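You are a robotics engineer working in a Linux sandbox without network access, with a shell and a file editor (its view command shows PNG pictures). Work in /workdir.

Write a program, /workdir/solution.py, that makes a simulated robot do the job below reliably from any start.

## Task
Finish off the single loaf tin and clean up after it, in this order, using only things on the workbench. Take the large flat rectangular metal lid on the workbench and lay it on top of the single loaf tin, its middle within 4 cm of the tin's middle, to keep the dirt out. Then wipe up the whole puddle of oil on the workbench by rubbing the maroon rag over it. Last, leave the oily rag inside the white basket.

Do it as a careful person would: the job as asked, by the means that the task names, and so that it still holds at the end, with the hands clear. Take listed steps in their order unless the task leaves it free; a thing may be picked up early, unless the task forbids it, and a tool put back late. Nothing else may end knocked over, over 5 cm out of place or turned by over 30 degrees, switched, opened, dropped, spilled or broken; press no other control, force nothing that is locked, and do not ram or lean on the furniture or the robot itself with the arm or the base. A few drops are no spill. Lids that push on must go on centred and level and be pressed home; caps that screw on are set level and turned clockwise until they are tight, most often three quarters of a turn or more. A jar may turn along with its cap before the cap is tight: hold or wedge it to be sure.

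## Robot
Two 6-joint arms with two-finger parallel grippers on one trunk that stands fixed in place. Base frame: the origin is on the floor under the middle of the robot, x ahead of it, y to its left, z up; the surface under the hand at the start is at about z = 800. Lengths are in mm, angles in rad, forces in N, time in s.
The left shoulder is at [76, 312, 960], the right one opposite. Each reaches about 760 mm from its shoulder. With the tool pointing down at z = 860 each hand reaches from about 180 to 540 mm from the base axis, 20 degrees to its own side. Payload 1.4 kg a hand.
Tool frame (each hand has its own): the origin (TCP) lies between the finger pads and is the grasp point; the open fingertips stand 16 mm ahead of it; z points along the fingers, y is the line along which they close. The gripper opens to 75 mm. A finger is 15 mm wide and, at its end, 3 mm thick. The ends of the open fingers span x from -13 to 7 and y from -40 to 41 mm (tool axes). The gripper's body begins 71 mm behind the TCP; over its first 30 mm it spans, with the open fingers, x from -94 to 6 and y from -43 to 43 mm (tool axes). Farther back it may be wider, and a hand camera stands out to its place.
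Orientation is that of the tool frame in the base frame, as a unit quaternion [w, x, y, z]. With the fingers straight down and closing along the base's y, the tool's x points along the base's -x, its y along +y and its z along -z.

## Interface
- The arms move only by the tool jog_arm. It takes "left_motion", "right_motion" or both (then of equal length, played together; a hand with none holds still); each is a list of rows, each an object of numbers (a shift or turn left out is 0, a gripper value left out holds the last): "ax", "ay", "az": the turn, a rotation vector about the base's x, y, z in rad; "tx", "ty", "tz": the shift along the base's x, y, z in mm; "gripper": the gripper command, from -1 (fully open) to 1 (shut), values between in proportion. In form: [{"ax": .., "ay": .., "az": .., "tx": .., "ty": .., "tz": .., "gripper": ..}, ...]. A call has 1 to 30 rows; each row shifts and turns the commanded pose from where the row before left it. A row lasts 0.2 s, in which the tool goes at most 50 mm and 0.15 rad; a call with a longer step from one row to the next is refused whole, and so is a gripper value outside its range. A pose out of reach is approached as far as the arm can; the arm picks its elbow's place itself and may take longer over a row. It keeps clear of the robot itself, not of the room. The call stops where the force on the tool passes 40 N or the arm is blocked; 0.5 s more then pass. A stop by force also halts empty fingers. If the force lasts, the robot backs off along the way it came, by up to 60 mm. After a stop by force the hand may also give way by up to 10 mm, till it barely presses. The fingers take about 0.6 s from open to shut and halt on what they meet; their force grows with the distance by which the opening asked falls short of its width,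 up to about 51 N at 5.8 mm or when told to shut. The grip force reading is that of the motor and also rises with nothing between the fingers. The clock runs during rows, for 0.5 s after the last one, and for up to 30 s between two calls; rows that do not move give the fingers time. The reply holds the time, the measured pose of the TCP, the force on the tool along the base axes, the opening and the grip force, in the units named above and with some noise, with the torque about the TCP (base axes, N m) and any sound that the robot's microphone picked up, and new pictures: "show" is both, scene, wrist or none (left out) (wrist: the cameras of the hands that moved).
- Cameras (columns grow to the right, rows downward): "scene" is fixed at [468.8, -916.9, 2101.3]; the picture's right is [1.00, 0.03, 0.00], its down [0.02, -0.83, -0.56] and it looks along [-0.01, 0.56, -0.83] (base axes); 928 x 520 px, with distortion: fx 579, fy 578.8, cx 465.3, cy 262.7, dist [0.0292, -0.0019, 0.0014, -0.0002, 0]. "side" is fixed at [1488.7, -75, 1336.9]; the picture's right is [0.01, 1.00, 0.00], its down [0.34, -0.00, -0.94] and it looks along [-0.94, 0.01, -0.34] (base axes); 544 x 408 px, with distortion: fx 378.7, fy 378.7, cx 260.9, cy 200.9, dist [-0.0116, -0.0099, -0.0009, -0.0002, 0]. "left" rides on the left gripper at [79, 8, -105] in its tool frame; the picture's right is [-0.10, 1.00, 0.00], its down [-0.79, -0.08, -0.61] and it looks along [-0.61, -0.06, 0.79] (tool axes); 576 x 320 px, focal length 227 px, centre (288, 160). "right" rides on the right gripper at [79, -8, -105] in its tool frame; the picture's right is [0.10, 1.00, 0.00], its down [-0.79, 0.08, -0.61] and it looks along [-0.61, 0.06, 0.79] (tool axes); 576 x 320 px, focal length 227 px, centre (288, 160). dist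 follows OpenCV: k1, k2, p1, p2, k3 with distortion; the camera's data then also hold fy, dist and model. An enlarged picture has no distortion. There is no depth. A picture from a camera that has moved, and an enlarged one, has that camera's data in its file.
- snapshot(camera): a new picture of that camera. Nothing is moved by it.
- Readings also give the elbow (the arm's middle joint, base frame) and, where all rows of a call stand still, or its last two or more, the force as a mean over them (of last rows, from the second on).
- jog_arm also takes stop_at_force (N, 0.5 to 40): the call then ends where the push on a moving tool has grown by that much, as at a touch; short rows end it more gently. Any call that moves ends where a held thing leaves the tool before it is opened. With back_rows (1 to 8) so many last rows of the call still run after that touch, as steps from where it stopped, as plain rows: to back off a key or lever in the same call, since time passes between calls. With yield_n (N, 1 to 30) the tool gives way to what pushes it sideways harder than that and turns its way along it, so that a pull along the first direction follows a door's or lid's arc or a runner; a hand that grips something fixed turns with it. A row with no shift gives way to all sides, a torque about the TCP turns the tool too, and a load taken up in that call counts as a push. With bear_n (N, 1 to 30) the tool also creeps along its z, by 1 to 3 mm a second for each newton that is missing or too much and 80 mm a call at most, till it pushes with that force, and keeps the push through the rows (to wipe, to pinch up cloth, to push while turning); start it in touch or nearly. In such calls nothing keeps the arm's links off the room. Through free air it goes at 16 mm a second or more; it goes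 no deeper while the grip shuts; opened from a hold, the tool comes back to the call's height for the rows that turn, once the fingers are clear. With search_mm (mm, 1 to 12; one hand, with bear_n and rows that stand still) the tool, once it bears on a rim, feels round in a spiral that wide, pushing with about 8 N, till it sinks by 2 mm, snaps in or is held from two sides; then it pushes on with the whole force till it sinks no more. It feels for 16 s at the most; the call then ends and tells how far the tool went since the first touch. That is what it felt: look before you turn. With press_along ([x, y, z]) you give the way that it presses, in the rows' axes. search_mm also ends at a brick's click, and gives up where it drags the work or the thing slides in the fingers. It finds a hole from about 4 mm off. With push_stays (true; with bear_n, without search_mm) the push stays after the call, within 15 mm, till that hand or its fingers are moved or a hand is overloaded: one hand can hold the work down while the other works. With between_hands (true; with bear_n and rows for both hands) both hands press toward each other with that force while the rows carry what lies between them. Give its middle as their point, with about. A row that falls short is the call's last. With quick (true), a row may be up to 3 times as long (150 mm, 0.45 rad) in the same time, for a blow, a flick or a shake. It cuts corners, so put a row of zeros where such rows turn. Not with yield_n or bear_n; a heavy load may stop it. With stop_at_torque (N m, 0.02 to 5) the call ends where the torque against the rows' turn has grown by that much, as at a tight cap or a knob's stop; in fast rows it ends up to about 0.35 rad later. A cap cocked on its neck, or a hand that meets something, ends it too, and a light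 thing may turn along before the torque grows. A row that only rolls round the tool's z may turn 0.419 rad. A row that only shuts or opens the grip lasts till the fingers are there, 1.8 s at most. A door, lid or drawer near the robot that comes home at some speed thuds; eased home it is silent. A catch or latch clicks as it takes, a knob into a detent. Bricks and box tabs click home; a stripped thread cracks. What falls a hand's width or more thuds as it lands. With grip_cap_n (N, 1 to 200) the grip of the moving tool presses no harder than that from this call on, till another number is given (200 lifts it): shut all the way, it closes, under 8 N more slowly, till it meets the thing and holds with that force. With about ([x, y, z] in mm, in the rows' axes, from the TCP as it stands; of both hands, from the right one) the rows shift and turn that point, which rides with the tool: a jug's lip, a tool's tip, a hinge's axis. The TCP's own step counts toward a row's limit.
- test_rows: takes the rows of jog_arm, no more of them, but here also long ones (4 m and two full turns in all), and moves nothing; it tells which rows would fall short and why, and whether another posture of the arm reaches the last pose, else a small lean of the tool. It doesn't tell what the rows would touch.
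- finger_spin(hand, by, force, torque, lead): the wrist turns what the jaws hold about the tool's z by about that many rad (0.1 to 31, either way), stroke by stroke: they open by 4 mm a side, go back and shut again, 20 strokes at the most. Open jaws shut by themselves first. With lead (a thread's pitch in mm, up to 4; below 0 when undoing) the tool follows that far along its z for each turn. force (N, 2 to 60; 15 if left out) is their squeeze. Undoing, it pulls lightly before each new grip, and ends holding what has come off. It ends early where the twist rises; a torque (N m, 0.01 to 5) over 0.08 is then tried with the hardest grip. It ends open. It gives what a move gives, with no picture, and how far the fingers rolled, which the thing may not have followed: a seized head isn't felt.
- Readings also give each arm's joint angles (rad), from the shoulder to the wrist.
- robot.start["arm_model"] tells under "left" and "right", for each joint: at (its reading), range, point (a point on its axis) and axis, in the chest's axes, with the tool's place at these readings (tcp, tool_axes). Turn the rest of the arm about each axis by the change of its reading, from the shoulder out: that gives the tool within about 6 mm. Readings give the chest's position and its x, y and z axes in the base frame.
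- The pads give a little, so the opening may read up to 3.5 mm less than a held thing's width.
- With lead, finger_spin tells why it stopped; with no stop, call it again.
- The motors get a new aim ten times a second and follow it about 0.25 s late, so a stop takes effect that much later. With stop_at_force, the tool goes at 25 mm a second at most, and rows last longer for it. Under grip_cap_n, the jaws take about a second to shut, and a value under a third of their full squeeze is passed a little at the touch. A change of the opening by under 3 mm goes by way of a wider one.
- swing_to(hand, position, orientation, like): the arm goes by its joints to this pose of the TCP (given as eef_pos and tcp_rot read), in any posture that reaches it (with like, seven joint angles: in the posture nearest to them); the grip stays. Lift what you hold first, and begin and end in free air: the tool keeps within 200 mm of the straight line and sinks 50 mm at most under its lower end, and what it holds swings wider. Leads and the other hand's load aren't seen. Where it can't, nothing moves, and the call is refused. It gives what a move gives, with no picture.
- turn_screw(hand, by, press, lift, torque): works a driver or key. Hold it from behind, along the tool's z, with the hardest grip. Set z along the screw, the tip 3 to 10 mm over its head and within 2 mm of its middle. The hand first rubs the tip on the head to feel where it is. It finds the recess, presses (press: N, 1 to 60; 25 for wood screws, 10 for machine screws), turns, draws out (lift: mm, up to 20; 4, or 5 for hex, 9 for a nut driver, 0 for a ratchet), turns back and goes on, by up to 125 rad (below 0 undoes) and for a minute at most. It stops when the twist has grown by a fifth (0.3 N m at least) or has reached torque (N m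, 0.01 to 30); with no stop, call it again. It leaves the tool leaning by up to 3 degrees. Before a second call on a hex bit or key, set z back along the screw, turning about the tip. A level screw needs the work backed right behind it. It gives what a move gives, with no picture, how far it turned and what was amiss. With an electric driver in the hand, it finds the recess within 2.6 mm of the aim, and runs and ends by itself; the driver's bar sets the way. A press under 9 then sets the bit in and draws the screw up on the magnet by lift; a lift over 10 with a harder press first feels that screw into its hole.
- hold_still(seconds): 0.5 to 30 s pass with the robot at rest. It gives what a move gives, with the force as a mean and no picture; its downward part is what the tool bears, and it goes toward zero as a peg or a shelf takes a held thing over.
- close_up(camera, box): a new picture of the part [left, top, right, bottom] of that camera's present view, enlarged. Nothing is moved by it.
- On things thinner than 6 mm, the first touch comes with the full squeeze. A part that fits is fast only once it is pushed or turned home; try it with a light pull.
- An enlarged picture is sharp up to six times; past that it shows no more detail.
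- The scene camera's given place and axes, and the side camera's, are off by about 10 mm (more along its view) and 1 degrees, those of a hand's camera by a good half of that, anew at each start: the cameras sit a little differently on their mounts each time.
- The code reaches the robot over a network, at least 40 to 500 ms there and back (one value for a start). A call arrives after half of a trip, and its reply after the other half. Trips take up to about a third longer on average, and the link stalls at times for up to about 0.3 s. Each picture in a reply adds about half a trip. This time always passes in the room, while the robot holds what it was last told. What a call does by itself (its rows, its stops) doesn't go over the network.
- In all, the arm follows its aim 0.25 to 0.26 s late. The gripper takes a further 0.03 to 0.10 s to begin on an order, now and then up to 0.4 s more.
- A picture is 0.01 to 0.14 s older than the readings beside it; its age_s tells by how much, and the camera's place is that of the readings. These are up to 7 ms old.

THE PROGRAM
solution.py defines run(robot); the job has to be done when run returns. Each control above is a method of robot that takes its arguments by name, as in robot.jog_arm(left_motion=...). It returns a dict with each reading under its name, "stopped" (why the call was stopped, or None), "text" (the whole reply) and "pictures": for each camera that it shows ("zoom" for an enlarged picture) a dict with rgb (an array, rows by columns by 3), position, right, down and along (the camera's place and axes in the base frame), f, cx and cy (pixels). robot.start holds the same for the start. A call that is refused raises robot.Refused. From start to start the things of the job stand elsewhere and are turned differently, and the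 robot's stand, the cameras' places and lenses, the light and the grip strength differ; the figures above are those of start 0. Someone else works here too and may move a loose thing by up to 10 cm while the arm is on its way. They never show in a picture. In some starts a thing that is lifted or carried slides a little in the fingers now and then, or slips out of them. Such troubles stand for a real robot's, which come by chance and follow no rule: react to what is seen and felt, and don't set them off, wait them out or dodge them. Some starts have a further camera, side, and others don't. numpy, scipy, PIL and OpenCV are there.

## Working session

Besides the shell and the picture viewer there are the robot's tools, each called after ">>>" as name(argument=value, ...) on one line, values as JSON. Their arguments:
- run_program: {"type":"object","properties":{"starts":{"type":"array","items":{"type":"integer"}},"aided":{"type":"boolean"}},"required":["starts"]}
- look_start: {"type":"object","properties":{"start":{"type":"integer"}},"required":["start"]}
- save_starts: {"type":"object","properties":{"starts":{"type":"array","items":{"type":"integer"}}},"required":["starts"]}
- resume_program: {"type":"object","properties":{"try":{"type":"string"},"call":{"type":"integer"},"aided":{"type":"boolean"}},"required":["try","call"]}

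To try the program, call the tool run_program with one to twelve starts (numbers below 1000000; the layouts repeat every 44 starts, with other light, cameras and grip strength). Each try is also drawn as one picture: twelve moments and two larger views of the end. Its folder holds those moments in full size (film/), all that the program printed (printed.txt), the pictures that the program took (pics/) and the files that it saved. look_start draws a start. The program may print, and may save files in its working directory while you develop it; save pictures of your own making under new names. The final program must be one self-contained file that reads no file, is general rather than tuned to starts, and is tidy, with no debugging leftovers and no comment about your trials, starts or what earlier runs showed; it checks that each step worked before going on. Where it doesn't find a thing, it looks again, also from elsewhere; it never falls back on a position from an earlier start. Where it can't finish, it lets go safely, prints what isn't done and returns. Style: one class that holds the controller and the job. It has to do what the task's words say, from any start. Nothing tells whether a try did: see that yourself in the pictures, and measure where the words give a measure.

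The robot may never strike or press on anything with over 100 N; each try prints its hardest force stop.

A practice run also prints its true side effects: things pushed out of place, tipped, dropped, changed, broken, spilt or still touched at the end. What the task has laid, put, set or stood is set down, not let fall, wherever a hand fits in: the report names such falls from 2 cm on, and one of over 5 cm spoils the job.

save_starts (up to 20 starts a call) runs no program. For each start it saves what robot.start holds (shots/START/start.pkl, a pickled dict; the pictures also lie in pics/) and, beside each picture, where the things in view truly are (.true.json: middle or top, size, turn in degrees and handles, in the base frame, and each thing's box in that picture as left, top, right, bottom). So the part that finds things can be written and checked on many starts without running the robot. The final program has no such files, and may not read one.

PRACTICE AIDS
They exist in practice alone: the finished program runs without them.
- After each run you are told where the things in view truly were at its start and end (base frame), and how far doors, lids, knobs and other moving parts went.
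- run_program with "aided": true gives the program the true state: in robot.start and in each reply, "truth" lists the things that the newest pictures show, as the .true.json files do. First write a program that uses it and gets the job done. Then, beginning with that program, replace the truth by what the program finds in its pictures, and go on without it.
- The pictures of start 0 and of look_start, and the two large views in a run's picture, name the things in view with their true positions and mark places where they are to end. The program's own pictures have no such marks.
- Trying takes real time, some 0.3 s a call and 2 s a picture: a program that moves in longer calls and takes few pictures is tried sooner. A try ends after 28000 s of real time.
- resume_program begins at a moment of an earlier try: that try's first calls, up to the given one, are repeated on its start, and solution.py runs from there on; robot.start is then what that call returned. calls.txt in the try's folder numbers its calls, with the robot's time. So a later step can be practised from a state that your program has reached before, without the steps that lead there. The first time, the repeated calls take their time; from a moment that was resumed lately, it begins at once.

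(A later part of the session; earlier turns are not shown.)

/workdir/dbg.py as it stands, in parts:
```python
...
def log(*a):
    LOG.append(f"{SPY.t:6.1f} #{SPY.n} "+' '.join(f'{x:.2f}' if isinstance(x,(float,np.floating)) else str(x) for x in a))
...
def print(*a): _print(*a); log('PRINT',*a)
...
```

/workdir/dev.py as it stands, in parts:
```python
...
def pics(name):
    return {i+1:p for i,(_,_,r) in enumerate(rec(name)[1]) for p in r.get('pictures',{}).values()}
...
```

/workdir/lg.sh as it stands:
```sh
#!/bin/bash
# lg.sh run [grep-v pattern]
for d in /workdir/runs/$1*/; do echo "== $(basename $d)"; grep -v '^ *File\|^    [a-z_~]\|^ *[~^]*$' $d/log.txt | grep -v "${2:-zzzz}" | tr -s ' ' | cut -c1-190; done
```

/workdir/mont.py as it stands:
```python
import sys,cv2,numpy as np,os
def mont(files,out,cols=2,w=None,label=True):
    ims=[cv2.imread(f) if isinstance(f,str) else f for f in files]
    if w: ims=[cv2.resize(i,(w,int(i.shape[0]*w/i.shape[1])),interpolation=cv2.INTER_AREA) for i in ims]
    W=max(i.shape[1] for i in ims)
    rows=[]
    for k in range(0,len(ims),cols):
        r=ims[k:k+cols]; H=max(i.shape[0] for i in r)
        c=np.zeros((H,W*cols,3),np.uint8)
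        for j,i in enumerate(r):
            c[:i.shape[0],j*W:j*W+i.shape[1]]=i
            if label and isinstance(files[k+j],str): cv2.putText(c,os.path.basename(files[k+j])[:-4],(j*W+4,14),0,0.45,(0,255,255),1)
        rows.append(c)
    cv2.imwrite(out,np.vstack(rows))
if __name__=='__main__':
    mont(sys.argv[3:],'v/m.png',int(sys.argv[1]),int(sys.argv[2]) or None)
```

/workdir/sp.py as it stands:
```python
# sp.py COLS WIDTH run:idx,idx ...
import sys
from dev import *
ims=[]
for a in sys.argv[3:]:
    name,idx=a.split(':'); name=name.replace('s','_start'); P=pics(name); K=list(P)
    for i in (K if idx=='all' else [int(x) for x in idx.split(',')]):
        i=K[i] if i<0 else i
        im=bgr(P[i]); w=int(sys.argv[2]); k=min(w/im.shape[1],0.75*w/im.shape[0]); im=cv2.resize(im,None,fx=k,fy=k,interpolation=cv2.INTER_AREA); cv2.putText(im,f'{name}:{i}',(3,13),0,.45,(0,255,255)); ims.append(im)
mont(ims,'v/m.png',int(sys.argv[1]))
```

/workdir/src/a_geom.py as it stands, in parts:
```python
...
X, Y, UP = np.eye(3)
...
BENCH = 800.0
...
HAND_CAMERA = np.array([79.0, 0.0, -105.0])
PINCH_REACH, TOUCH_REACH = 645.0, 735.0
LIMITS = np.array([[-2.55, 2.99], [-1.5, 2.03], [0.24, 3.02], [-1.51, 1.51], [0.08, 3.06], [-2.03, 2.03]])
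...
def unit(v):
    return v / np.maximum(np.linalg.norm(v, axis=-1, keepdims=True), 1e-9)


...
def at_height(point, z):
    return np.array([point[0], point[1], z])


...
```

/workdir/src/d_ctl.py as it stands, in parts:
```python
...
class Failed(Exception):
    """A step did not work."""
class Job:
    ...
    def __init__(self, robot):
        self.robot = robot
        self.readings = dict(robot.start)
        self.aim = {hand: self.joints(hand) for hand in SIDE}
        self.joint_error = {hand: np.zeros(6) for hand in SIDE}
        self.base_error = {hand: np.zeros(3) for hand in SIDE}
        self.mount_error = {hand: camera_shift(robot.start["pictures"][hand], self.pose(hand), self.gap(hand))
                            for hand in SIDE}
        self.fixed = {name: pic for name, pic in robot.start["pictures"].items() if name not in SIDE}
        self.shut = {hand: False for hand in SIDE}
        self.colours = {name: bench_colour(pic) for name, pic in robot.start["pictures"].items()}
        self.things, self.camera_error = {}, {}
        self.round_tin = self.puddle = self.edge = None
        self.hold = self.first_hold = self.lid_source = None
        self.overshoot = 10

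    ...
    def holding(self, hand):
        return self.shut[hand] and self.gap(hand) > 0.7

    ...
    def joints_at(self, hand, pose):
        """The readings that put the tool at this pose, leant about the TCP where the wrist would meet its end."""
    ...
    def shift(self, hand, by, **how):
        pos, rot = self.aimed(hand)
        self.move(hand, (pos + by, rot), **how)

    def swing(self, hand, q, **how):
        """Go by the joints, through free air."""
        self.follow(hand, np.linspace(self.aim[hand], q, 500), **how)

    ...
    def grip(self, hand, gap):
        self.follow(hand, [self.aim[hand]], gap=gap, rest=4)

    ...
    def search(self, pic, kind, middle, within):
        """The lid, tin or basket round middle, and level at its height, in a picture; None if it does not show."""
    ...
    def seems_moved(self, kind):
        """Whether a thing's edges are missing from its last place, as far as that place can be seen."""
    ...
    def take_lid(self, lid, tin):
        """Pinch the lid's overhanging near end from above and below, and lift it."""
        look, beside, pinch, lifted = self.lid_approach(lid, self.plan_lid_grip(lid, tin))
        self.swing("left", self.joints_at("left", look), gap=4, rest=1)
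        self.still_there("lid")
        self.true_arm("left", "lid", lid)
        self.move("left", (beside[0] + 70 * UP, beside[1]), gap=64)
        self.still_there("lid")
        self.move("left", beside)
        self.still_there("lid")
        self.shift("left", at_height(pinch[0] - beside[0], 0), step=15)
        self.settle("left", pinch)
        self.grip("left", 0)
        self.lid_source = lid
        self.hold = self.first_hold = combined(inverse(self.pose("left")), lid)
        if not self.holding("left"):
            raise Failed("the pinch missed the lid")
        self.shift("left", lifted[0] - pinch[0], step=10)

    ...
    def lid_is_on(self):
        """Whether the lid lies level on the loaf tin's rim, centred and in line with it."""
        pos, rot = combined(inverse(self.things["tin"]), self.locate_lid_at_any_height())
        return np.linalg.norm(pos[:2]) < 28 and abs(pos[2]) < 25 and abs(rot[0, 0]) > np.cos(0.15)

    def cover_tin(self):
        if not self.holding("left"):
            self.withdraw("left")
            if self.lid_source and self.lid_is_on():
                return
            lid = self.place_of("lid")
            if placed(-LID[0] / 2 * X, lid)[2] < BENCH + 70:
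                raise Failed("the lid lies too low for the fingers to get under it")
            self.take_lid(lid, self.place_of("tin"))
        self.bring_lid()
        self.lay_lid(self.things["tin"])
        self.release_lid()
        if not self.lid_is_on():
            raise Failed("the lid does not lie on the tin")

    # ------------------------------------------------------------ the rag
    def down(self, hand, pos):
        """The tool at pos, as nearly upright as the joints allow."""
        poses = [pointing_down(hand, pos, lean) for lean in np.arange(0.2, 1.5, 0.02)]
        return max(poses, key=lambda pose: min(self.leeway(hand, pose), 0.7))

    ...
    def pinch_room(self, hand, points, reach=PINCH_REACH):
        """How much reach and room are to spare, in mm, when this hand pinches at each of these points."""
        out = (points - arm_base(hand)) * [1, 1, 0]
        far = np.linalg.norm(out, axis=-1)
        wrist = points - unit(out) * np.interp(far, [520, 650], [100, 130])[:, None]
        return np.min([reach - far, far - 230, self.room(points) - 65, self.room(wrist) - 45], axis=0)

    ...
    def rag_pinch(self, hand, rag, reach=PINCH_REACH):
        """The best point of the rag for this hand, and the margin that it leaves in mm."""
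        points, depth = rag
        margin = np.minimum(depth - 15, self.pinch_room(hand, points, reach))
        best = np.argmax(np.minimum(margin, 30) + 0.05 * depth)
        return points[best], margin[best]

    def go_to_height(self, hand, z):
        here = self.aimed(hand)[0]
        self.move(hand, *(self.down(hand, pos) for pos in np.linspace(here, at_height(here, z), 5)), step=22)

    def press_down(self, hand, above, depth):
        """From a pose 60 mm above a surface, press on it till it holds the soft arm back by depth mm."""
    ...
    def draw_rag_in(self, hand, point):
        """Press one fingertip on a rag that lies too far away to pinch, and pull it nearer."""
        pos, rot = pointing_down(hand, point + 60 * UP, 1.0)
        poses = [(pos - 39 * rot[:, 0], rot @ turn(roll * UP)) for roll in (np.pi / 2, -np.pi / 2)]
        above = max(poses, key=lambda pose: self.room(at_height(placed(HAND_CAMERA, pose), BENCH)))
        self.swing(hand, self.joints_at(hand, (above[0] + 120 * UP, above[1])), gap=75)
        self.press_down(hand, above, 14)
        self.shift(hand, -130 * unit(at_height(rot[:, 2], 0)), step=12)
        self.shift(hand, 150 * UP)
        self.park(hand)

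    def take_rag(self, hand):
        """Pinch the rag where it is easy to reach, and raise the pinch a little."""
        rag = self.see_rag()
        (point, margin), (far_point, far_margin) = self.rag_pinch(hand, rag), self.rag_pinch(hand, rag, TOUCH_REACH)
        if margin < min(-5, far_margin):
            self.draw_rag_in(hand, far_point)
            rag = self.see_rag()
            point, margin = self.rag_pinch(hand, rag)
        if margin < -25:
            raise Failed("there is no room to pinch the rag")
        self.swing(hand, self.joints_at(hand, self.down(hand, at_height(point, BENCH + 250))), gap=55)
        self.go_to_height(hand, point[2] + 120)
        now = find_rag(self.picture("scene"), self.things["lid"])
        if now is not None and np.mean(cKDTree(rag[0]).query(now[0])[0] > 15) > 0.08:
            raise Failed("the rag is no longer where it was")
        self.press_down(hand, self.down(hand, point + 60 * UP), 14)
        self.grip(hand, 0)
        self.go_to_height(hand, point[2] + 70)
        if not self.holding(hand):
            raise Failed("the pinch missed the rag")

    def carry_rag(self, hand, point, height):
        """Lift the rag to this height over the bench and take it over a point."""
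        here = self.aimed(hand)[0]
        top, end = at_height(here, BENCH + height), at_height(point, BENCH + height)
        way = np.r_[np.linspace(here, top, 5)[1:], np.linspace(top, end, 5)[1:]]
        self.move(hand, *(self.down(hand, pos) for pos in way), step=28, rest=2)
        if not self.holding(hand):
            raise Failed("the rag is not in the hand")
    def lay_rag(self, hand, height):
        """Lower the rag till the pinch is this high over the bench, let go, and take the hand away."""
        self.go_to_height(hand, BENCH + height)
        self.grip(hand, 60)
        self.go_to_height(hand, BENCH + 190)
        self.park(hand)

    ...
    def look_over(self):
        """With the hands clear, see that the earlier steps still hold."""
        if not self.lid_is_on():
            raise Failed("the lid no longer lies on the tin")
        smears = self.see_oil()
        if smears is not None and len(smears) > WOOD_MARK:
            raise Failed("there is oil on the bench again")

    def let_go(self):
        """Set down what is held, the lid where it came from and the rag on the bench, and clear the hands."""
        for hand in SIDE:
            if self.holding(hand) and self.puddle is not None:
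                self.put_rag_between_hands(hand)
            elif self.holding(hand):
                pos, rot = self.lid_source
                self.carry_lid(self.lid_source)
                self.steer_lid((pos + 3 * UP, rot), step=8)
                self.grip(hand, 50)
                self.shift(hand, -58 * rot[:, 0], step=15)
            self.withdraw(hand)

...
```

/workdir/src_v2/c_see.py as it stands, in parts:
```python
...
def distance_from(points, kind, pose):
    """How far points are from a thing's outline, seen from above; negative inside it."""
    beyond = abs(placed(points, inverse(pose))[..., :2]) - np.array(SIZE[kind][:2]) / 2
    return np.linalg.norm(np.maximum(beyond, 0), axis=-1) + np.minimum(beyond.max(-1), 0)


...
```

>>> run_program(starts=[487,532,578,625,671,720,766,813,858,904], aided=true)

```text
start 487: the program ran to its end; ended at 248 s after 133 calls; force stops 0; side effects: none; picture: runs/021_start487/film.png
truly, at the start (base frame, mm): large tin lid middle [650.0, 416.0, 885.0], turned 0.0 degrees; large loaf tin middle [641.0, -85.0, 855.0], turned 88.0 degrees; maroon rag middle [713.0, 150.0, 808.0], its own corners [[589.0, 247.0, 800.0], [606.0, 22.0, 803.0], [818.0, 102.0, 800.0], [824.0, 264.0, 802.0]], 77% lying open; white basket middle [608.0, -356.0, 850.0], turned -178.0 degrees; 21 cm round tin middle [650.0, 420.0, 840.0], turned -90.0 degrees
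truly, at the end (base frame, mm): large tin lid middle [633.0, -84.0, 907.0], turned -92.0 degrees; large loaf tin middle [640.0, -85.0, 855.0], turned 88.0 degrees; maroon rag middle [622.0, -345.0, 827.0], its own corners [[526.0, -305.0, 807.0], [581.0, -399.0, 813.0], [626.0, -380.0, 804.0], [650.0, -315.0, 804.0]], 21% lying open; white basket middle [608.0, -356.0, 850.0], turned -178.0 degrees
truly, parts that move: spray bottle trigger turns from 0 (shut) to 20 (open) degrees: -0 at the start, -0 to -0 on the way, -0 at the end; kitchen scale tare button slides from 0 (shut) to 2 (open) mm: -0 at the start, -0 to -0 on the way, -0 at the end
INJECT noside
INJECT drop1
wipe_oil: the rag is not in the hand
Done: the lid is on the loaf tin, the oil is wiped up, and the rag is in the basket.

start 532: the program ran to its end; ended at 286 s after 145 calls; force stops 0; side effects: none; picture: runs/021_start532/film.png
truly, at the start (base frame, mm): large tin lid middle [650.0, 366.0, 885.0], turned 0.0 degrees; large loaf tin middle [527.0, -120.0, 855.0], turned -90.0 degrees; maroon rag middle [713.0, 100.0, 808.0], its own corners [[589.0, 197.0, 800.0], [606.0, -28.0, 803.0], [818.0, 52.0, 800.0], [824.0, 214.0, 802.0]], 77% lying open; white basket middle [573.0, -408.0, 850.0], turned -178.0 degrees; 21 cm round tin middle [650.0, 370.0, 840.0], turned -90.0 degrees; striped drying cloth middle [450.0, 951.0, 801.0], its own corners [[330.0, 1083.0, 801.0], [316.0, 835.0, 803.0], [570.0, 821.0, 801.0], [581.0, 1070.0, 803.0]], 97% lying open
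truly, at the end (base frame, mm): large tin lid middle [521.0, -119.0, 907.0], turned -90.0 degrees; large loaf tin middle [527.0, -120.0, 855.0], turned -90.0 degrees; maroon rag middle [574.0, -416.0, 826.0], its own corners [[500.0, -386.0, 816.0], [562.0, -409.0, 815.0], [547.0, -430.0, 804.0], [624.0, -431.0, 804.0]], 20% lying open; white basket middle [573.0, -408.0, 850.0], turned -178.0 degrees
truly, parts that move: spray bottle trigger turns from 0 (shut) to 20 (open) degrees: -0 at the start, -0 to -0 on the way, -0 at the end; kitchen scale tare button slides from 0 (shut) to 2 (open) mm: -0 at the start, -0 to -0 on the way, -0 at the end
INJECT noside
INJECT drop2
wipe_oil: the rag is not in the hand
Done: the lid is on the loaf tin, the oil is wiped up, and the rag is in the basket.

start 578: the program ran to its end; ended at 223 s after 145 calls; force stops 0; side effects: none; picture: runs/021_start578/film.png
truly, at the start (base frame, mm): large tin lid middle [550.0, 366.0, 885.0], turned 0.0 degrees; large loaf tin middle [620.0, -120.0, 855.0], turned -90.0 degrees; maroon rag middle [613.0, 100.0, 808.0], its own corners [[489.0, 197.0, 800.0], [506.0, -28.0, 803.0], [718.0, 52.0, 800.0], [724.0, 214.0, 802.0]], 77% lying open; white basket middle [517.0, -411.0, 850.0], turned 9.0 degrees; 21 cm round tin middle [550.0, 370.0, 840.0], turned -90.0 degrees; striped drying cloth middle [350.0, 951.0, 801.0], its own corners [[230.0, 1083.0, 801.0], [216.0, 835.0, 803.0], [470.0, 821.0, 801.0], [481.0, 1070.0, 803.0]], 97% lying open; kitchen scale tare button middle [804.0, -425.0, 819.0], slid to -0.0 (shut 0.0, open 2.0)
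truly, at the end (base frame, mm): large tin lid middle [543.0, 97.0, 805.0], turned -62.0 degrees; large loaf tin middle [620.0, -120.0, 855.0], turned -90.0 degrees; maroon rag middle [521.0, -407.0, 830.0], its own corners [[588.0, -411.0, 807.0], [491.0, -384.0, 804.0], [441.0, -427.0, 804.0], [512.0, -435.0, 805.0]], 26% lying open; white basket middle [517.0, -411.0, 850.0], turned 9.0 degrees
truly, parts that move: kitchen scale tare button slides from 0 (shut) to 2 (open) mm: -0 at the start, -0 to -0 on the way, -0 at the end; spray bottle trigger turns from 0 (shut) to 20 (open) degrees: -0 at the start, -0 to -0 on the way, -0 at the end
INJECT noside
INJECT drop3
stow_rag: the rag is not in the hand
look_over: the lid no longer lies on the tin
look_over: the lid no longer lies on the tin
Not done: seeing that everything still holds

start 625: the program ran to its end; ended at 70 s after 86 calls; force stops 0; side effects: none; picture: runs/021_start625/film.png
truly, at the start (base frame, mm): large tin lid middle [700.0, 366.0, 885.0], turned 0.0 degrees; large loaf tin middle [695.0, -105.0, 855.0], turned 85.0 degrees; maroon rag middle [763.0, 100.0, 808.0], its own corners [[639.0, 197.0, 800.0], [656.0, -28.0, 803.0], [868.0, 52.0, 800.0], [874.0, 214.0, 802.0]], 77% lying open; white basket middle [603.0, -408.0, 850.0], turned -90.0 degrees; 21 cm round tin middle [700.0, 370.0, 840.0], turned -90.0 degrees
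truly, at the end (base frame, mm): large tin lid middle [689.0, -102.0, 907.0], turned -94.0 degrees; large loaf tin middle [695.0, -104.0, 855.0], turned 86.0 degrees; maroon rag middle [763.0, 100.0, 808.0], its own corners [[639.0, 197.0, 800.0], [656.0, -28.0, 803.0], [868.0, 52.0, 800.0], [874.0, 214.0, 802.0]], 77% lying open; white basket middle [603.0, -408.0, 850.0], turned -90.0 degrees
truly, parts that move: spray bottle trigger turns from 0 (shut) to 20 (open) degrees: -0 at the start, -0 to -0 on the way, -0 at the end
INJECT drawin
INJECT tinmoved
wipe_oil: the left arm cannot reach where it has to go
wipe_oil: the left arm cannot reach where it has to go
wipe_oil: the left arm cannot reach where it has to go
wipe_oil: the left arm cannot reach where it has to go
wipe_oil: the left arm cannot reach where it has to go
Not done: wiping up the oil; leaving the rag in the basket; seeing that everything still holds

start 671: the program ran to its end; ended at 271 s after 201 calls; force stops 0; side effects: none; picture: runs/021_start671/film.png
truly, at the start (base frame, mm): large tin lid middle [650.0, 366.0, 885.0], turned 0.0 degrees; large loaf tin middle [685.0, -107.0, 855.0], turned 92.0 degrees; maroon rag middle [713.0, 100.0, 808.0], its own corners [[589.0, 197.0, 800.0], [606.0, -28.0, 803.0], [818.0, 52.0, 800.0], [824.0, 214.0, 802.0]], 77% lying open; white basket middle [497.0, -388.0, 850.0], turned -85.0 degrees; 21 cm round tin middle [650.0, 370.0, 840.0], turned -90.0 degrees
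truly, at the end (base frame, mm): large tin lid middle [532.0, -255.0, 886.0], turned -30.0 degrees; large loaf tin middle [658.0, -119.0, 855.0], turned 93.0 degrees; maroon rag middle [481.0, -421.0, 825.0], its own corners [[511.0, -409.0, 834.0], [467.0, -408.0, 804.0], [539.0, -394.0, 825.0], [509.0, -431.0, 804.0]], 18% lying open; white basket middle [497.0, -388.0, 850.0], turned -85.0 degrees
truly, parts that move: kitchen scale tare button slides from 0 (shut) to 2 (open) mm: -0 at the start, -0 to -0 on the way, -0 at the end
INJECT short
cover_tin: the lid came along with the fingers
INJECT drop4
stow_rag: the rag is not in the hand
stow_rag: the basket is no longer where it was
look_over: the lid no longer lies on the tin
look_over: no camera shows the lid
Not done: seeing that everything still holds

start 720: the program ran to its end; ended at 172 s after 162 calls; force stops 0; side effects: rag was laid on the spill, not wiped over it; picture: runs/021_start720/film.png
truly, at the start (base frame, mm): large tin lid middle [550.0, 366.0, 885.0], turned 0.0 degrees; large loaf tin middle [546.0, -120.0, 855.0], turned -90.0 degrees; maroon rag middle [613.0, 100.0, 808.0], its own corners [[489.0, 197.0, 800.0], [506.0, -28.0, 803.0], [718.0, 52.0, 800.0], [724.0, 214.0, 802.0]], 77% lying open; white basket middle [544.0, -387.0, 850.0], turned 0.0 degrees; 21 cm round tin middle [550.0, 370.0, 840.0], turned -90.0 degrees; striped drying cloth middle [350.0, 951.0, 801.0], its own corners [[230.0, 1083.0, 801.0], [216.0, 835.0, 803.0], [470.0, 821.0, 801.0], [481.0, 1070.0, 803.0]], 97% lying open; kitchen scale tare button middle [804.0, -425.0, 819.0], slid to -0.0 (shut 0.0, open 2.0)
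truly, at the end (base frame, mm): large tin lid middle [576.0, -98.0, 907.0], turned -96.0 degrees; large loaf tin middle [582.0, -99.0, 855.0], turned -95.0 degrees; maroon rag middle [375.0, 131.0, 821.0], its own corners [[300.0, 166.0, 802.0], [303.0, 158.0, 800.0], [393.0, 129.0, 802.0], [396.0, 160.0, 800.0]], 20% lying open; white basket middle [544.0, -387.0, 850.0], turned 0.0 degrees
truly, parts that move: kitchen scale tare button slides from 0 (shut) to 2 (open) mm: -0 at the start, -0 to -0 on the way, -0 at the end; spray bottle trigger turns from 0 (shut) to 20 (open) degrees: -0 at the start, -0 to -0 on the way, -0 at the end
INJECT aside
cover_tin: the lid does not lie on the tin
wipe_oil: injected
wipe_oil: injected
wipe_oil: injected
wipe_oil: injected
wipe_oil: injected
Not done: wiping up the oil; leaving the rag in the basket; seeing that everything still holds

start 766: the program ran to its end; ended at 273 s after 188 calls; force stops 0; side effects: none; picture: runs/021_start766/film.png
truly, at the start (base frame, mm): large tin lid middle [650.0, 366.0, 885.0], turned 0.0 degrees; large loaf tin middle [745.0, -120.0, 855.0], turned -90.0 degrees; maroon rag middle [713.0, 100.0, 808.0], its own corners [[589.0, 197.0, 800.0], [606.0, -28.0, 803.0], [818.0, 52.0, 800.0], [824.0, 214.0, 802.0]], 77% lying open; white basket middle [631.0, -406.0, 850.0], turned 7.0 degrees; 21 cm round tin middle [650.0, 370.0, 840.0], turned -90.0 degrees; striped drying cloth middle [450.0, 951.0, 801.0], its own corners [[330.0, 1083.0, 801.0], [316.0, 835.0, 803.0], [570.0, 821.0, 801.0], [581.0, 1070.0, 803.0]], 97% lying open
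truly, at the end (base frame, mm): large tin lid middle [757.0, -118.0, 907.0], turned -90.0 degrees; large loaf tin middle [745.0, -119.0, 855.0], turned -90.0 degrees; maroon rag middle [638.0, -414.0, 824.0], its own corners [[710.0, -373.0, 804.0], [596.0, -396.0, 825.0], [596.0, -415.0, 804.0], [594.0, -386.0, 804.0]], 19% lying open; white basket middle [631.0, -406.0, 850.0], turned 7.0 degrees
truly, parts that move: spray bottle trigger turns from 0 (shut) to 20 (open) degrees: -0 at the start, -0 to -0 on the way, -0 at the end; kitchen scale tare button slides from 0 (shut) to 2 (open) mm: -0 at the start, -0 to -0 on the way, -0 at the end
INJECT lidmoved
cover_tin: the lid is no longer where it was
INJECT tinslid
cover_tin: the lid came along with the fingers
INJECT drop3
stow_rag: the rag is not in the hand
Done: the lid is on the loaf tin, the oil is wiped up, and the rag is in the basket.

start 813: the program ran to its end; ended at 64 s after 52 calls; force stops 0; side effects: rag was laid on the spill, not wiped over it; picture: runs/021_start813/film.png
truly, at the start (base frame, mm): large tin lid middle [650.0, 366.0, 885.0], turned 0.0 degrees; large loaf tin middle [492.0, -120.0, 855.0], turned -90.0 degrees; maroon rag middle [713.0, 100.0, 808.0], its own corners [[589.0, 197.0, 800.0], [606.0, -28.0, 803.0], [818.0, 52.0, 800.0], [824.0, 214.0, 802.0]], 77% lying open; white basket middle [528.0, -394.0, 850.0], turned 172.0 degrees; 21 cm round tin middle [650.0, 370.0, 840.0], turned -90.0 degrees; striped drying cloth middle [450.0, 951.0, 801.0], its own corners [[330.0, 1083.0, 801.0], [316.0, 835.0, 803.0], [570.0, 821.0, 801.0], [581.0, 1070.0, 803.0]], 97% lying open
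truly, at the end (base frame, mm): large tin lid middle [650.0, 365.0, 885.0], turned 0.0 degrees; large loaf tin middle [492.0, -120.0, 855.0], turned -90.0 degrees; maroon rag middle [712.0, 100.0, 807.0], its own corners [[588.0, 200.0, 800.0], [608.0, -34.0, 800.0], [818.0, 52.0, 800.0], [824.0, 215.0, 802.0]], 79% lying open; white basket middle [528.0, -394.0, 850.0], turned 172.0 degrees
truly, parts that move: spray bottle trigger turns from 0 (shut) to 20 (open) degrees: -0 at the start, -0 to -0 on the way, -0 at the end
INJECT giveup
cover_tin: injected
cover_tin: injected
cover_tin: injected
cover_tin: injected
cover_tin: injected
cover_tin: injected
Not done: laying the lid on the loaf tin; wiping up the oil; leaving the rag in the basket; seeing that everything still holds

start 858: the program ran to its end; ended at 74 s after 85 calls; force stops 0; side effects: rag was laid on the spill, not wiped over it; picture: runs/021_start858/film.png
truly, at the start (base frame, mm): large tin lid middle [550.0, 366.0, 885.0], turned 0.0 degrees; large loaf tin middle [556.0, -120.0, 855.0], turned -90.0 degrees; maroon rag middle [613.0, 100.0, 808.0], its own corners [[489.0, 197.0, 800.0], [506.0, -28.0, 803.0], [718.0, 52.0, 800.0], [724.0, 214.0, 802.0]], 77% lying open; white basket middle [501.0, -395.0, 850.0], turned 85.0 degrees; 21 cm round tin middle [550.0, 370.0, 840.0], turned -90.0 degrees; striped drying cloth middle [350.0, 951.0, 801.0], its own corners [[230.0, 1083.0, 801.0], [216.0, 835.0, 803.0], [470.0, 821.0, 801.0], [481.0, 1070.0, 803.0]], 97% lying open; kitchen scale tare button middle [804.0, -425.0, 819.0], slid to -0.0 (shut 0.0, open 2.0)
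truly, at the end (base frame, mm): large tin lid middle [611.0, 146.0, 806.0], turned -35.0 degrees; large loaf tin middle [556.0, -120.0, 855.0], turned -90.0 degrees; maroon rag middle [619.0, 97.0, 803.0], its own corners [[488.0, 206.0, 800.0], [505.0, -20.0, 800.0], [714.0, 48.0, 800.0], [726.0, 225.0, 800.0]], 88% lying open; white basket middle [501.0, -395.0, 850.0], turned 85.0 degrees
truly, parts that move: kitchen scale tare button slides from 0 (shut) to 2 (open) mm: -0 at the start, -0 to -0 on the way, -0 at the end; spray bottle trigger turns from 0 (shut) to 20 (open) degrees: -0 at the start, -0 to -0 on the way, -0 at the end
INJECT liddrop
cover_tin: the lid is not in the hand
cover_tin: the lid lies too low for the fingers to get under it
cover_tin: the lid lies too low for the fingers to get under it
cover_tin: the lid lies too low for the fingers to get under it
cover_tin: the lid lies too low for the fingers to get under it
cover_tin: the lid lies too low for the fingers to get under it
Not done: laying the lid on the loaf tin; wiping up the oil; leaving the rag in the basket; seeing that everything still holds

start 904: the program ran to its end; ended at 252 s after 131 calls; force stops 0; side effects: none; picture: runs/021_start904/film.png
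truly, at the start (base frame, mm): large tin lid middle [650.0, 366.0, 885.0], turned 0.0 degrees; large loaf tin middle [657.0, -120.0, 855.0], turned -90.0 degrees; maroon rag middle [713.0, 100.0, 808.0], its own corners [[589.0, 197.0, 800.0], [606.0, -28.0, 803.0], [818.0, 52.0, 800.0], [824.0, 214.0, 802.0]], 77% lying open; white basket middle [495.0, -408.0, 850.0], turned 88.0 degrees; 21 cm round tin middle [650.0, 370.0, 840.0], turned -90.0 degrees; striped drying cloth middle [450.0, 951.0, 801.0], its own corners [[330.0, 1083.0, 801.0], [316.0, 835.0, 803.0], [570.0, 821.0, 801.0], [581.0, 1070.0, 803.0]], 97% lying open
truly, at the end (base frame, mm): large tin lid middle [650.0, -119.0, 907.0], turned -90.0 degrees; large loaf tin middle [657.0, -120.0, 855.0], turned -90.0 degrees; maroon rag middle [493.0, -414.0, 824.0], its own corners [[527.0, -389.0, 841.0], [506.0, -379.0, 806.0], [524.0, -434.0, 804.0], [534.0, -421.0, 840.0]], 17% lying open; white basket middle [495.0, -408.0, 850.0], turned 88.0 degrees
truly, parts that move: spray bottle trigger turns from 0 (shut) to 20 (open) degrees: -0 at the start, -0 to -0 on the way, -0 at the end; kitchen scale tare button slides from 0 (shut) to 2 (open) mm: -0 at the start, -0 to -0 on the way, -0 at the end
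INJECT noside
INJECT skew
cover_tin: the lid came along with the fingers
Done: the lid is on the loaf tin, the oil is wiped up, and the rag is in the basket.
```

```bash
cd /workdir && for n in 578 671; do ./lg.sh 021_start$n 'see_held\|seems_moved.*False' | sed -n '/INJECT drop/,$p'; done; ./lg.sh 021_start625 'see_held\|seems_moved.*False' | head -16; python3 - <<'E'
import cv2,glob
from mont import mont
ims=[]
for n in (578,671):
    F=sorted(glob.glob(f'/workdir/runs/021_start{n}/film/*'))
    print([f.split('/')[-1] for f in F])
E
```

```text
 173.7 #104 PRINT INJECT drop3
 186.4 #108 PRINT stow_rag: the rag is not in the hand
 189.4 #112 rag_pinch right [ 486.5 -144.5 914.4] 40.94
 189.4 #112 rag_pinch left [ 486.5 -140.9 914.4] 31.54
 189.4 #113 rag_pinch right [ 486.5 -144.5 914.4] 40.94
 189.4 #113 rag_pinch right [ 486.5 -144.5 914.4] 40.94
 198.4 #119 press_down p [ 488. -143.9 937.6] aim [ 486.5 -144.5 929.4] lean 13 F [8.8, 2.9, 5.3] gap 54.6
 202.4 #121 take_rag p [ 487.2 -144. 979. ] aim [ 486.5 -144.5 984.4] lean 13 F [7.0, 2.2, 2.4] gap 2.9 rag [492.0, -131.0, 945.0] top 988.0
 207.7 #123 carry_rag p [ 514.1 -405.1 1240.9] aim [ 516.8 -409.8 1240. ] lean 62 F [-1.0, 1.5, 0.4] gap 2.9
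 220.7 #138 lid_is_on False lid [601.1 23.3 903.7] [28.7 -0.3 -4.9] err [ 58.1 -73.7 93.7] [88 0]
 220.7 #138 PRINT look_over: the lid no longer lies on the tin
 220.7 #145 lid_is_on False lid [591.4 35.1 888.7] [28.8 -0.5 -4.2] err [ 48.4 -61.9 78.7] [88 0]
 220.7 #145 PRINT look_over: the lid no longer lies on the tin
 220.7 #145 PRINT Not done: seeing that everything still holds
 187.8 #136 PRINT INJECT drop4
 200.2 #140 PRINT stow_rag: the rag is not in the hand
 203.4 #144 rag_pinch right [ 521.9 -176.1 913.9] 4.99
 203.4 #144 rag_pinch left [ 518.4 -165.5 913.9] -8.26
 203.4 #145 rag_pinch right [ 521.9 -176.1 913.9] 4.99
 203.4 #145 rag_pinch right [ 521.9 -176.1 913.9] 4.99
 213.7 #152 press_down p [ 521.1 -176.8 930.3] aim [ 521.9 -176.1 922.4] lean 17 F [6.4, 1.6, 6.6] gap 54.5
 217.5 #154 take_rag p [ 522.5 -176.1 974.5] aim [ 521.9 -176.1 983.9] lean 16 F [12.2, 3.7, 3.5] gap 2.1 rag [530.0, -209.0, 943.0] top 992.0
 217.5 #155 seems_moved basket True
 217.5 #157 locate basket [ 499.8 -400.3 900. ] [5.6 0. 0. ] err [ 2.8 -12.3 0. ] [94]
 217.5 #157 MOVED large loaf tin [685.0, -106.0, 855.0] -> [658.0, -119.0, 855.0] yaw 92.00 93.00 tilt 0
 222.9 #158 carry_rag p [ 497.3 -395.3 1229.1] aim [ 499.8 -400.3 1240. ] lean 58 F [0.0, 0.2, -0.5] gap 2.1
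 222.9 #159 seems_moved basket True
 222.9 #161 locate basket [ 496.8 -389.3 900. ] [94.8 0. 0. ] err [-0.2 -1.3 0. ] [84]
 222.9 #161 PRINT stow_rag: the basket is no longer where it was
 225.1 #163 carry_rag p [ 497.7 -389.4 1227.7] aim [ 496.8 -389.3 1240. ] lean 57 F [0.9, -0.6, -1.8] gap 2.1
 254.3 #186 lid_is_on False lid [ 617.2 -247.1 804.3] [43. 1. -1.7] err [ 85.2 7.9 -86.7] [ 79 8 17 100 20 5]
 254.3 #186 PRINT look_over: the lid no longer lies on the tin
 270.5 #201 PRINT look_over: no camera shows the lid
 270.5 #201 PRINT Not done: seeing that everything still holds
== 021_start625
 0.0 #0 PRINT INJECT drawin
 9.3 #16 true_cameras [ 0.4 11.1 -9.7 1.6 -0.6 0.1] [-5.6 2.5 -2.7 0.4 0.4 0.1] [100 100 100 100 88 90 100 86] lid [ 1.2 -0.9] basket [ 0.5 -0.3] tin [ 0.9 -0.8]
 9.3 #18 locate lid [701.2 365. 890. ] [90.1 0. 0. ] err [ 1.2 -1. 0. ] [100]
 19.5 #23 true_arm [ 0.3 -1.4 1.4 -3.3 -0.6 -2. ] [-9.3 3.9 -0. ] [100] [-9.2 2.5 8.5]
 30.7 #32 PRINT INJECT tinmoved
 34.1 #38 seems_moved tin True
 37.1 #43 locate tin [ 695.8 -106. 910. ] [-4.6 -0. -0. ] err [ 0.8 -1. -0. ] [100]
 66.7 #69 lid_is_on True lid [ 689. -102.8 913.3] [-4.5 0.2 0.1] err [ 0. -0.8 1.3] [100 100 75 100]
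 66.7 #73 rag_pinch left [644. 176. 800.] -37.02
 66.7 #73 rag_pinch right [628.3 -36.5 913.3] -66.45
 66.7 #74 rag_pinch left [644. 176. 800.] -37.02
 66.7 #74 rag_pinch left [744. 136. 800.] 31.61
 66.7 #74 PRINT wipe_oil: the left arm cannot reach where it has to go
 66.7 #76 rag_pinch left [644. 176. 800.] -37.02
 66.7 #76 rag_pinch right [628.3 -36.5 913.3] -66.45
['00_0s.png', '01_16s.png', '02_40s.png', '03_64s.png', '04_65s.png', '05_85s.png', '06_107s.png', '07_135s.png', '08_164s.png', '09_190s.png', '10_221s.png', '11_223s.png']
['00_0s.png', '01_19s.png', '02_44s.png', '03_81s.png', '04_83s.png', '05_95s.png', '06_125s.png', '07_165s.png', '08_204s.png', '09_238s.png', '10_254s.png', '11_271s.png']
```

```bash
cd /workdir && python3 - <<'E'
from dev import *
for n in (578,671): print(list(pics(f'021_start{n}'))[-48:])
E
python3 sp.py 3 600 021s578:113,122,124 021s671:145,156,160
```

```text
[23, 27, 29, 30, 32, 33, 35, 37, 39, 41, 43, 45, 53, 54, 55, 56, 57, 58, 59, 60, 63, 86, 93, 96, 104, 110, 111, 112, 113, 116, 122, 124, 130, 131, 132, 133, 134, 135, 136, 137, 138, 139, 140, 141, 142, 143, 144, 145]
[90, 91, 92, 93, 94, 95, 98, 119, 126, 129, 136, 142, 143, 144, 145, 148, 155, 156, 157, 159, 160, 161, 162, 164, 170, 171, 172, 173, 174, 175, 176, 178, 181, 182, 183, 184, 185, 187, 188, 189, 190, 191, 193, 196, 197, 198, 199, 200]
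```

View /workdir/v/m.png

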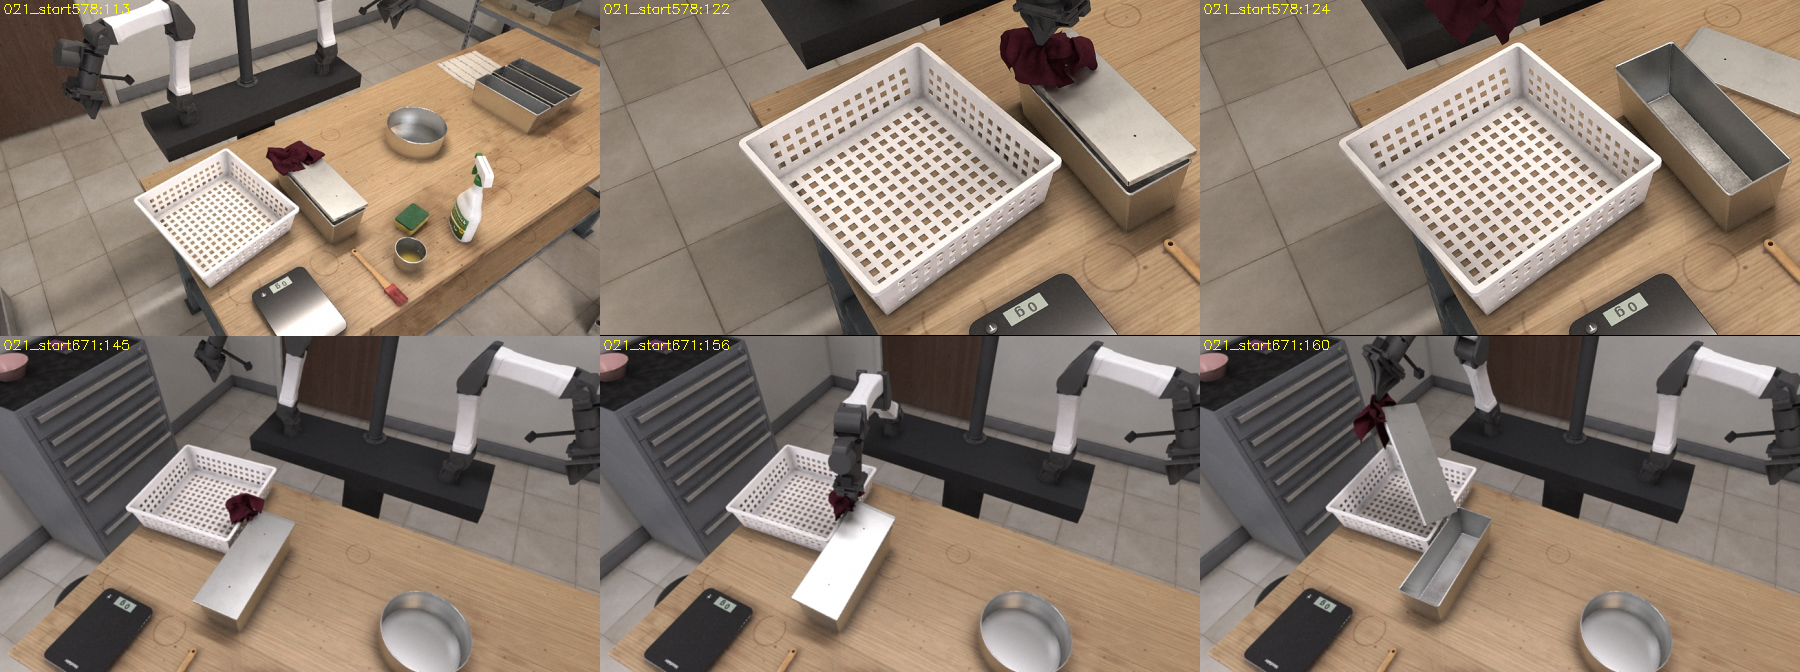

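```bash
cd /workdir && cat > drift.py <<'E'
import re,glob,sys,numpy as np
np.set_printoptions(precision=0,suppress=True,linewidth=200)
out=[]
for d in sorted(glob.glob('runs/0*_start*')):
    if d<'runs/'+sys.argv[1]: continue
    L=[l for l in open(d+'/log.txt') if 'see_held' in l and 'tcp [' in l]
    if not L: continue
    t=np.array([re.search(r'tcp \[([^\]]*)\]',l).group(1).split() for l in L],float)
    e=np.array([m.group(1).split() for l in L for m in [re.search(r'err \[([^\]]*)\]',l)] if m] or [[0,0,0]],float)
    out.append(f"{d[5:].replace('_start','s')} drift {np.ptp(t,axis=0)} err {abs(e).max():.0f}")
print(' | '.join(out))
E
python3 drift.py 016; for n in 487 532 578 904; do ./lg.sh 021_start$n | grep see_held | head -8; done
```

```text
016s10 drift [6. 2. 2.] err 4 | 016s3 drift [5. 3. 5.] err 1 | 016s4 drift [2. 2. 3.] err 2 | 016s5 drift [2. 7. 2.] err 3 | 016s6 drift [8. 4. 7.] err 1 | 016s7 drift [2. 2. 5.] err 1 | 016s8 drift [3. 2. 3.] err 2 | 016s9 drift [2. 8. 3.] err 1 | 017s11 drift [3. 4. 4.] err 2 | 017s16 drift [9. 2. 6.] err 2 | 017s18 drift [4. 4. 6.] err 2 | 017s21 drift [9. 3. 5.] err 3 | 017s22 drift [5. 3. 8.] err 1 | 017s24 drift [4. 3. 3.] err 2 | 017s26 drift [3. 6. 9.] err 8 | 017s27 drift [29. 29.  4.] err 3 | 017s28 drift [28.  3.  8.] err 22 | 017s32 drift [3. 3. 3.] err 1 | 019s12 drift [8. 5. 3.] err 1 | 019s26 drift [4. 5. 4.] err 2 | 019s27 drift [16. 15.  2.] err 2 | 019s28 drift [3. 2. 5.] err 2 | 019s31 drift [6. 2. 3.] err 2 | 019s5 drift [5. 5. 3.] err 4 | 020s114689 drift [105.  65.  77.] err 72 | 020s13349 drift [5. 2. 4.] err 2 | 020s163137 drift [4. 4. 6.] err 2 | 020s17796 drift [5. 4. 7.] err 1 | 020s211582 drift [ 7. 10.  8.] err 2 | 020s259996 drift [3. 5. 2.] err 2 | 020s4457 drift [8. 6. 6.] err 1 | 020s484441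 drift [8. 2. 6.] err 2 | 020s66243 drift [3. 2. 6.] err 5 | 020s884886 drift [ 7.  6. 10.] err 5 | 020s8902 drift [5. 8. 4.] err 11 | 021s487 drift [14.  6. 16.] err 15 | 021s532 drift [9. 4. 7.] err 8 | 021s578 drift [15. 10. 11.] err 14 | 021s625 drift [7. 7. 5.] err 2 | 021s671 drift [9. 4. 5.] err 2 | 021s720 drift [23. 33. 11.] err 4 | 021s766 drift [15.  3.  6.] err 2 | 021s813 drift [9. 5. 7.] err 2 | 021s858 drift [4. 0. 3.] err 2 | 021s904 drift [6. 4. 5.] err 3
 31.4 #28 see_held_lid [ -1.5 333.1 41. ] [-12.3 668.9 39.6] roll 0.39 tcp [-148. -0.4 1.4] [100 0] err [-2. 1.1 -0.7]
 35.0 #30 see_held_lid [-87.5 167.6 57.4] [107.5 441.3 56.4] roll 2.15 tcp [-143.8 -3.6 6.3] [100 100] err [-5.7 1.1 -3.1]
 39.5 #33 see_held_lid [-170.3 -0. 65.7] [164.7 0.1 39.2] roll 0.63 tcp [-144. 1.2 0.4] [100 28] err [-1. 2.2 2.5]
 42.1 #36 see_held_lid [-164.1 -3.4 43.3] [171.9 -10. 38.9] roll -0.60 tcp [-142.3 1.9 -1.7] [96 31] err [-1.5 2.3 2.1]
 43.8 #38 see_held_lid [-145. 4.4 36.3] [191. 4.5 37.7] roll -3.02 tcp [-156.7 -4.2 -10.1] [81 87] err [12.9 10.9 15. ]
 45.9 #40 see_held_lid [-159.6 -1.7 24.8] [175.9 0.9 8.2] roll 1.74 tcp [-148.1 -0.4 -3.4] [100 0] err [2.9 2.4 5.5]
 48.8 #42 see_held_lid [-162.1 -2.2 22.8] [173.2 -0.3 1.8] roll 0.39 tcp [-144.5 1.5 0.8] [100 6] err [-0.7 1.7 1.3]
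 29.7 #28 see_held_lid [123.1 318.6 38.9] [122.6 654.6 36.5] roll 0.15 tcp [-146.6 0.8 1.8] [100 0] err [-0.1 1. -1.3]
 33.3 #30 see_held_lid [-18.7 160.7 69. ] [177.6 433.5 65.3] roll 1.33 tcp [-147.1 2.3 1.2] [100 0] err [-0.6 0.5 -0.8]
 37.5 #33 see_held_lid [-169. 1.8 57.5] [166.8 1.3 45.4] roll 0.80 tcp [-147. 3. 2.2] [100 0] err [-1.2 1. -1.6]
 39.5 #36 see_held_lid [-165. -0.7 39.2] [170.9 -6. 34.1] roll -0.60 tcp [-145. 4.9 1.6] [100 0] err [-1.2 1.1 -1.4]
 40.8 #38 see_held_lid [-165.2 -0.9 25. ] [170.8 -3.7 27.4] roll -0.06 tcp [-137.8 4.3 7.4] [ 82 100] err [-8.3 1.1 -3.8]
 42.9 #40 see_held_lid [-155.8 -0.1 19.6] [179.6 1.3 -0.8] roll 0.35 tcp [-138.5 4.5 8. ] [ 82 100] err [-8.3 1. -4.6]
 45.5 #42 see_held_lid [-153.7 0.3 24. ] [181.4 0.2 -0.9] roll -0.38 tcp [-140.7 2.4 7.9] [ 82 100] err [-8.3 0.7 -4.4]
 25.1 #27 see_held_lid [-70.9 320. 42.5] [-70.2 656. 43.9] roll 0.63 tcp [-149.6 -1.4 1.2] [100 0] err [-0.5 2.4 -0.8]
 28.1 #29 see_held_lid [-110.6 164. 63.1] [ 77.3 442.6 59.9] roll 1.73 tcp [-154.2 3.3 1.1] [100 0] err [ 2. -3. 3.5]
 31.9 #32 see_held_lid [-166. -0.4 69.8] [168.6 -1. 39.6] roll -1.71 tcp [-161.5 5.8 -4.1] [100 82] err [ 5. -4. 10.7]
 33.8 #35 see_held_lid [-156.8 -4.1 36.3] [178.8 -4.3 21.5] roll -0.00 tcp [-162.8 8.8 -8.5] [100 58] err [ 4.7 -6.4 13.9]
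 34.9 #37 see_held_lid [-157.9 -3.1 34.6] [178.1 -7.2 33.7] roll -0.60 tcp [-163.3 8.4 -7.2] [100 58] err [ 4.8 -5.4 13.1]
 36.4 #39 see_held_lid [-157.6 -2.3 34.6] [178.3 -6.4 27.2] roll -1.55 tcp [-163.2 8.5 -7.5] [100 64] err [ 5.1 -5.6 12.9]
 39.6 #41 see_held_lid [-153.2 5.8 41.6] [182.1 12.7 20.1] roll -1.04 tcp [-164.3 6.4 -8.8] [100 70] err [ 5.1 -6. 13.8]
 43.6 #43 see_held_lid [-156.6 2.7 51.3] [177.9 3.7 19.3] roll -0.95 tcp [-164.5 4.7 -9.8] [100 64] err [ 4.3 -6. 13.3]
 36.1 #27 see_held_lid [ -5.6 319.5 36.8] [ -5.4 655.5 38.6] roll 1.52 tcp [-148. -0.8 4.9] [100 100] err [ 0. 1.2 -0.3]
 39.8 #29 see_held_lid [-85.9 163.8 58.6] [112.1 435.2 59.7] roll 0.73 tcp [-148.6 -2.7 5.8] [100] err [-1.8 -0.7 0.2]
 44.9 #32 see_held_lid [-174.5 4.6 55.6] [160.9 2. 34.9] roll 1.17 tcp [-145.7 -1.8 8.6] [100 100] err [-1.8 1. 0.3]
 49.3 #35 see_held_lid [-161. -38.2 58.4] [164.8 43.3 66.8] roll -0.60 tcp [-148. -2.6 7.5] [100 100] err [-2. -0.7 1.6]
 51.4 #37 see_held_lid [-161.5 -37.4 36.5] [163.9 46.4 35.2] roll 0.09 tcp [-148.3 -3.2 8. ] [100 100] err [-1.7 0.2 0.8]
 53.7 #39 see_held_lid [-161.1 -40.2 30.6] [163.5 44.6 12.3] roll 0.02 tcp [-148.5 -3.3 8. ] [100 100] err [-1.7 -1. 1.5]
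 56.8 #41 see_held_lid [-163.9 -40.6 34. ] [161.2 41.3 11.8] roll -0.85 tcp [-149.4 -4. 8.1] [100 100] err [-1.3 0.1 0.9]
 65.7 #46 see_held_lid [-239.6 -58. 27.5] [86.1 23. 10.8] roll 0.31 tcp [-150.7 -4.1 10. ] [100 91] err [-1.6 -0. 0.1]
```

```bash
cd /workdir && python3 - <<'E'
p='src/d_ctl.py'; s=open(p).read()
def rep(a,b):
    global s
    assert s.count(a)==1,a
    s=s.replace(a,b)
rep('''        margin = np.minimum(depth - 15, self.pinch_room(hand, points, reach))
''','''        from_lid_edge = abs(distance_from(points, "lid", self.things["lid"]))
        margin = np.min([depth - 15, from_lid_edge - 40, self.pinch_room(hand, points, reach)], axis=0)
''')
rep('''        self.swing(hand, self.joints_at(hand, (above[0] + 120 * UP, above[1])), gap=75)
        self.press_down(hand, above, 14)
        self.shift(hand, -130 * unit(at_height(rot[:, 2], 0)), step=12)
''','''        inward = -unit(at_height(rot[:, 2], 0))
        self.swing(hand, self.joints_at(hand, (above[0] + 50 * inward + 120 * UP, above[1])), gap=75)
        self.press_down(hand, above, 14)
        self.shift(hand, 130 * inward, step=12)
''')
rep('''        self.press_down(hand, self.down(hand, point + 60 * UP), 14)
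        self.grip(hand, 0)
        self.go_to_height(hand, point[2] + 70)
        if not self.holding(hand):
            raise Failed("the pinch missed the rag")
''','''        self.press_down(hand, self.down(hand, point + 60 * UP), 14)
        on_lid = point[2] > BENCH + 50
        if on_lid:
            self.shift(hand, 26 * UP, step=10)
        self.grip(hand, 0)
        self.taken = "rag"
        self.go_to_height(hand, point[2] + (110 if on_lid else 70))
        if not self.holding(hand):
            raise Failed("the pinch missed the rag")
        if on_lid and self.seems_moved("lid"):
            self.lay_rag(hand, point[2] - BENCH + 35)
            raise Failed("the lid came up with the rag")
''')
rep('''        self.lid_source = lid
''','''        self.taken, self.lid_source = "lid", lid
''')
rep('self.hold = self.first_hold = self.lid_source = None','self.taken = self.lid_source = self.hold = self.first_hold = None')
rep('''        if not self.lid_is_on():
            raise Failed("the lid no longer lies on the tin")
        smears''','''        self.cover_tin()
        smears''')
rep('''see that the earlier steps still hold."""''','''see that the earlier steps still hold. A lid that was shifted is laid again."""''')
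rep('if self.holding(hand) and self.puddle is not None:','if self.holding(hand) and self.taken == "rag":')
open(p,'w').write(s)
E
sed -i 's/PINCH_REACH, TOUCH_REACH = 645.0, 735.0/PINCH_REACH, TOUCH_REACH = 645.0, 720.0/' src/a_geom.py
cat > plan.py <<'E'
PLAN={6:'noside drop3',9:'drawin',11:'drop4',1:'drawin drop3',20:'drop3'}
E
./mk.sh fault_base.py plan.py
```

```text
(no output)
```

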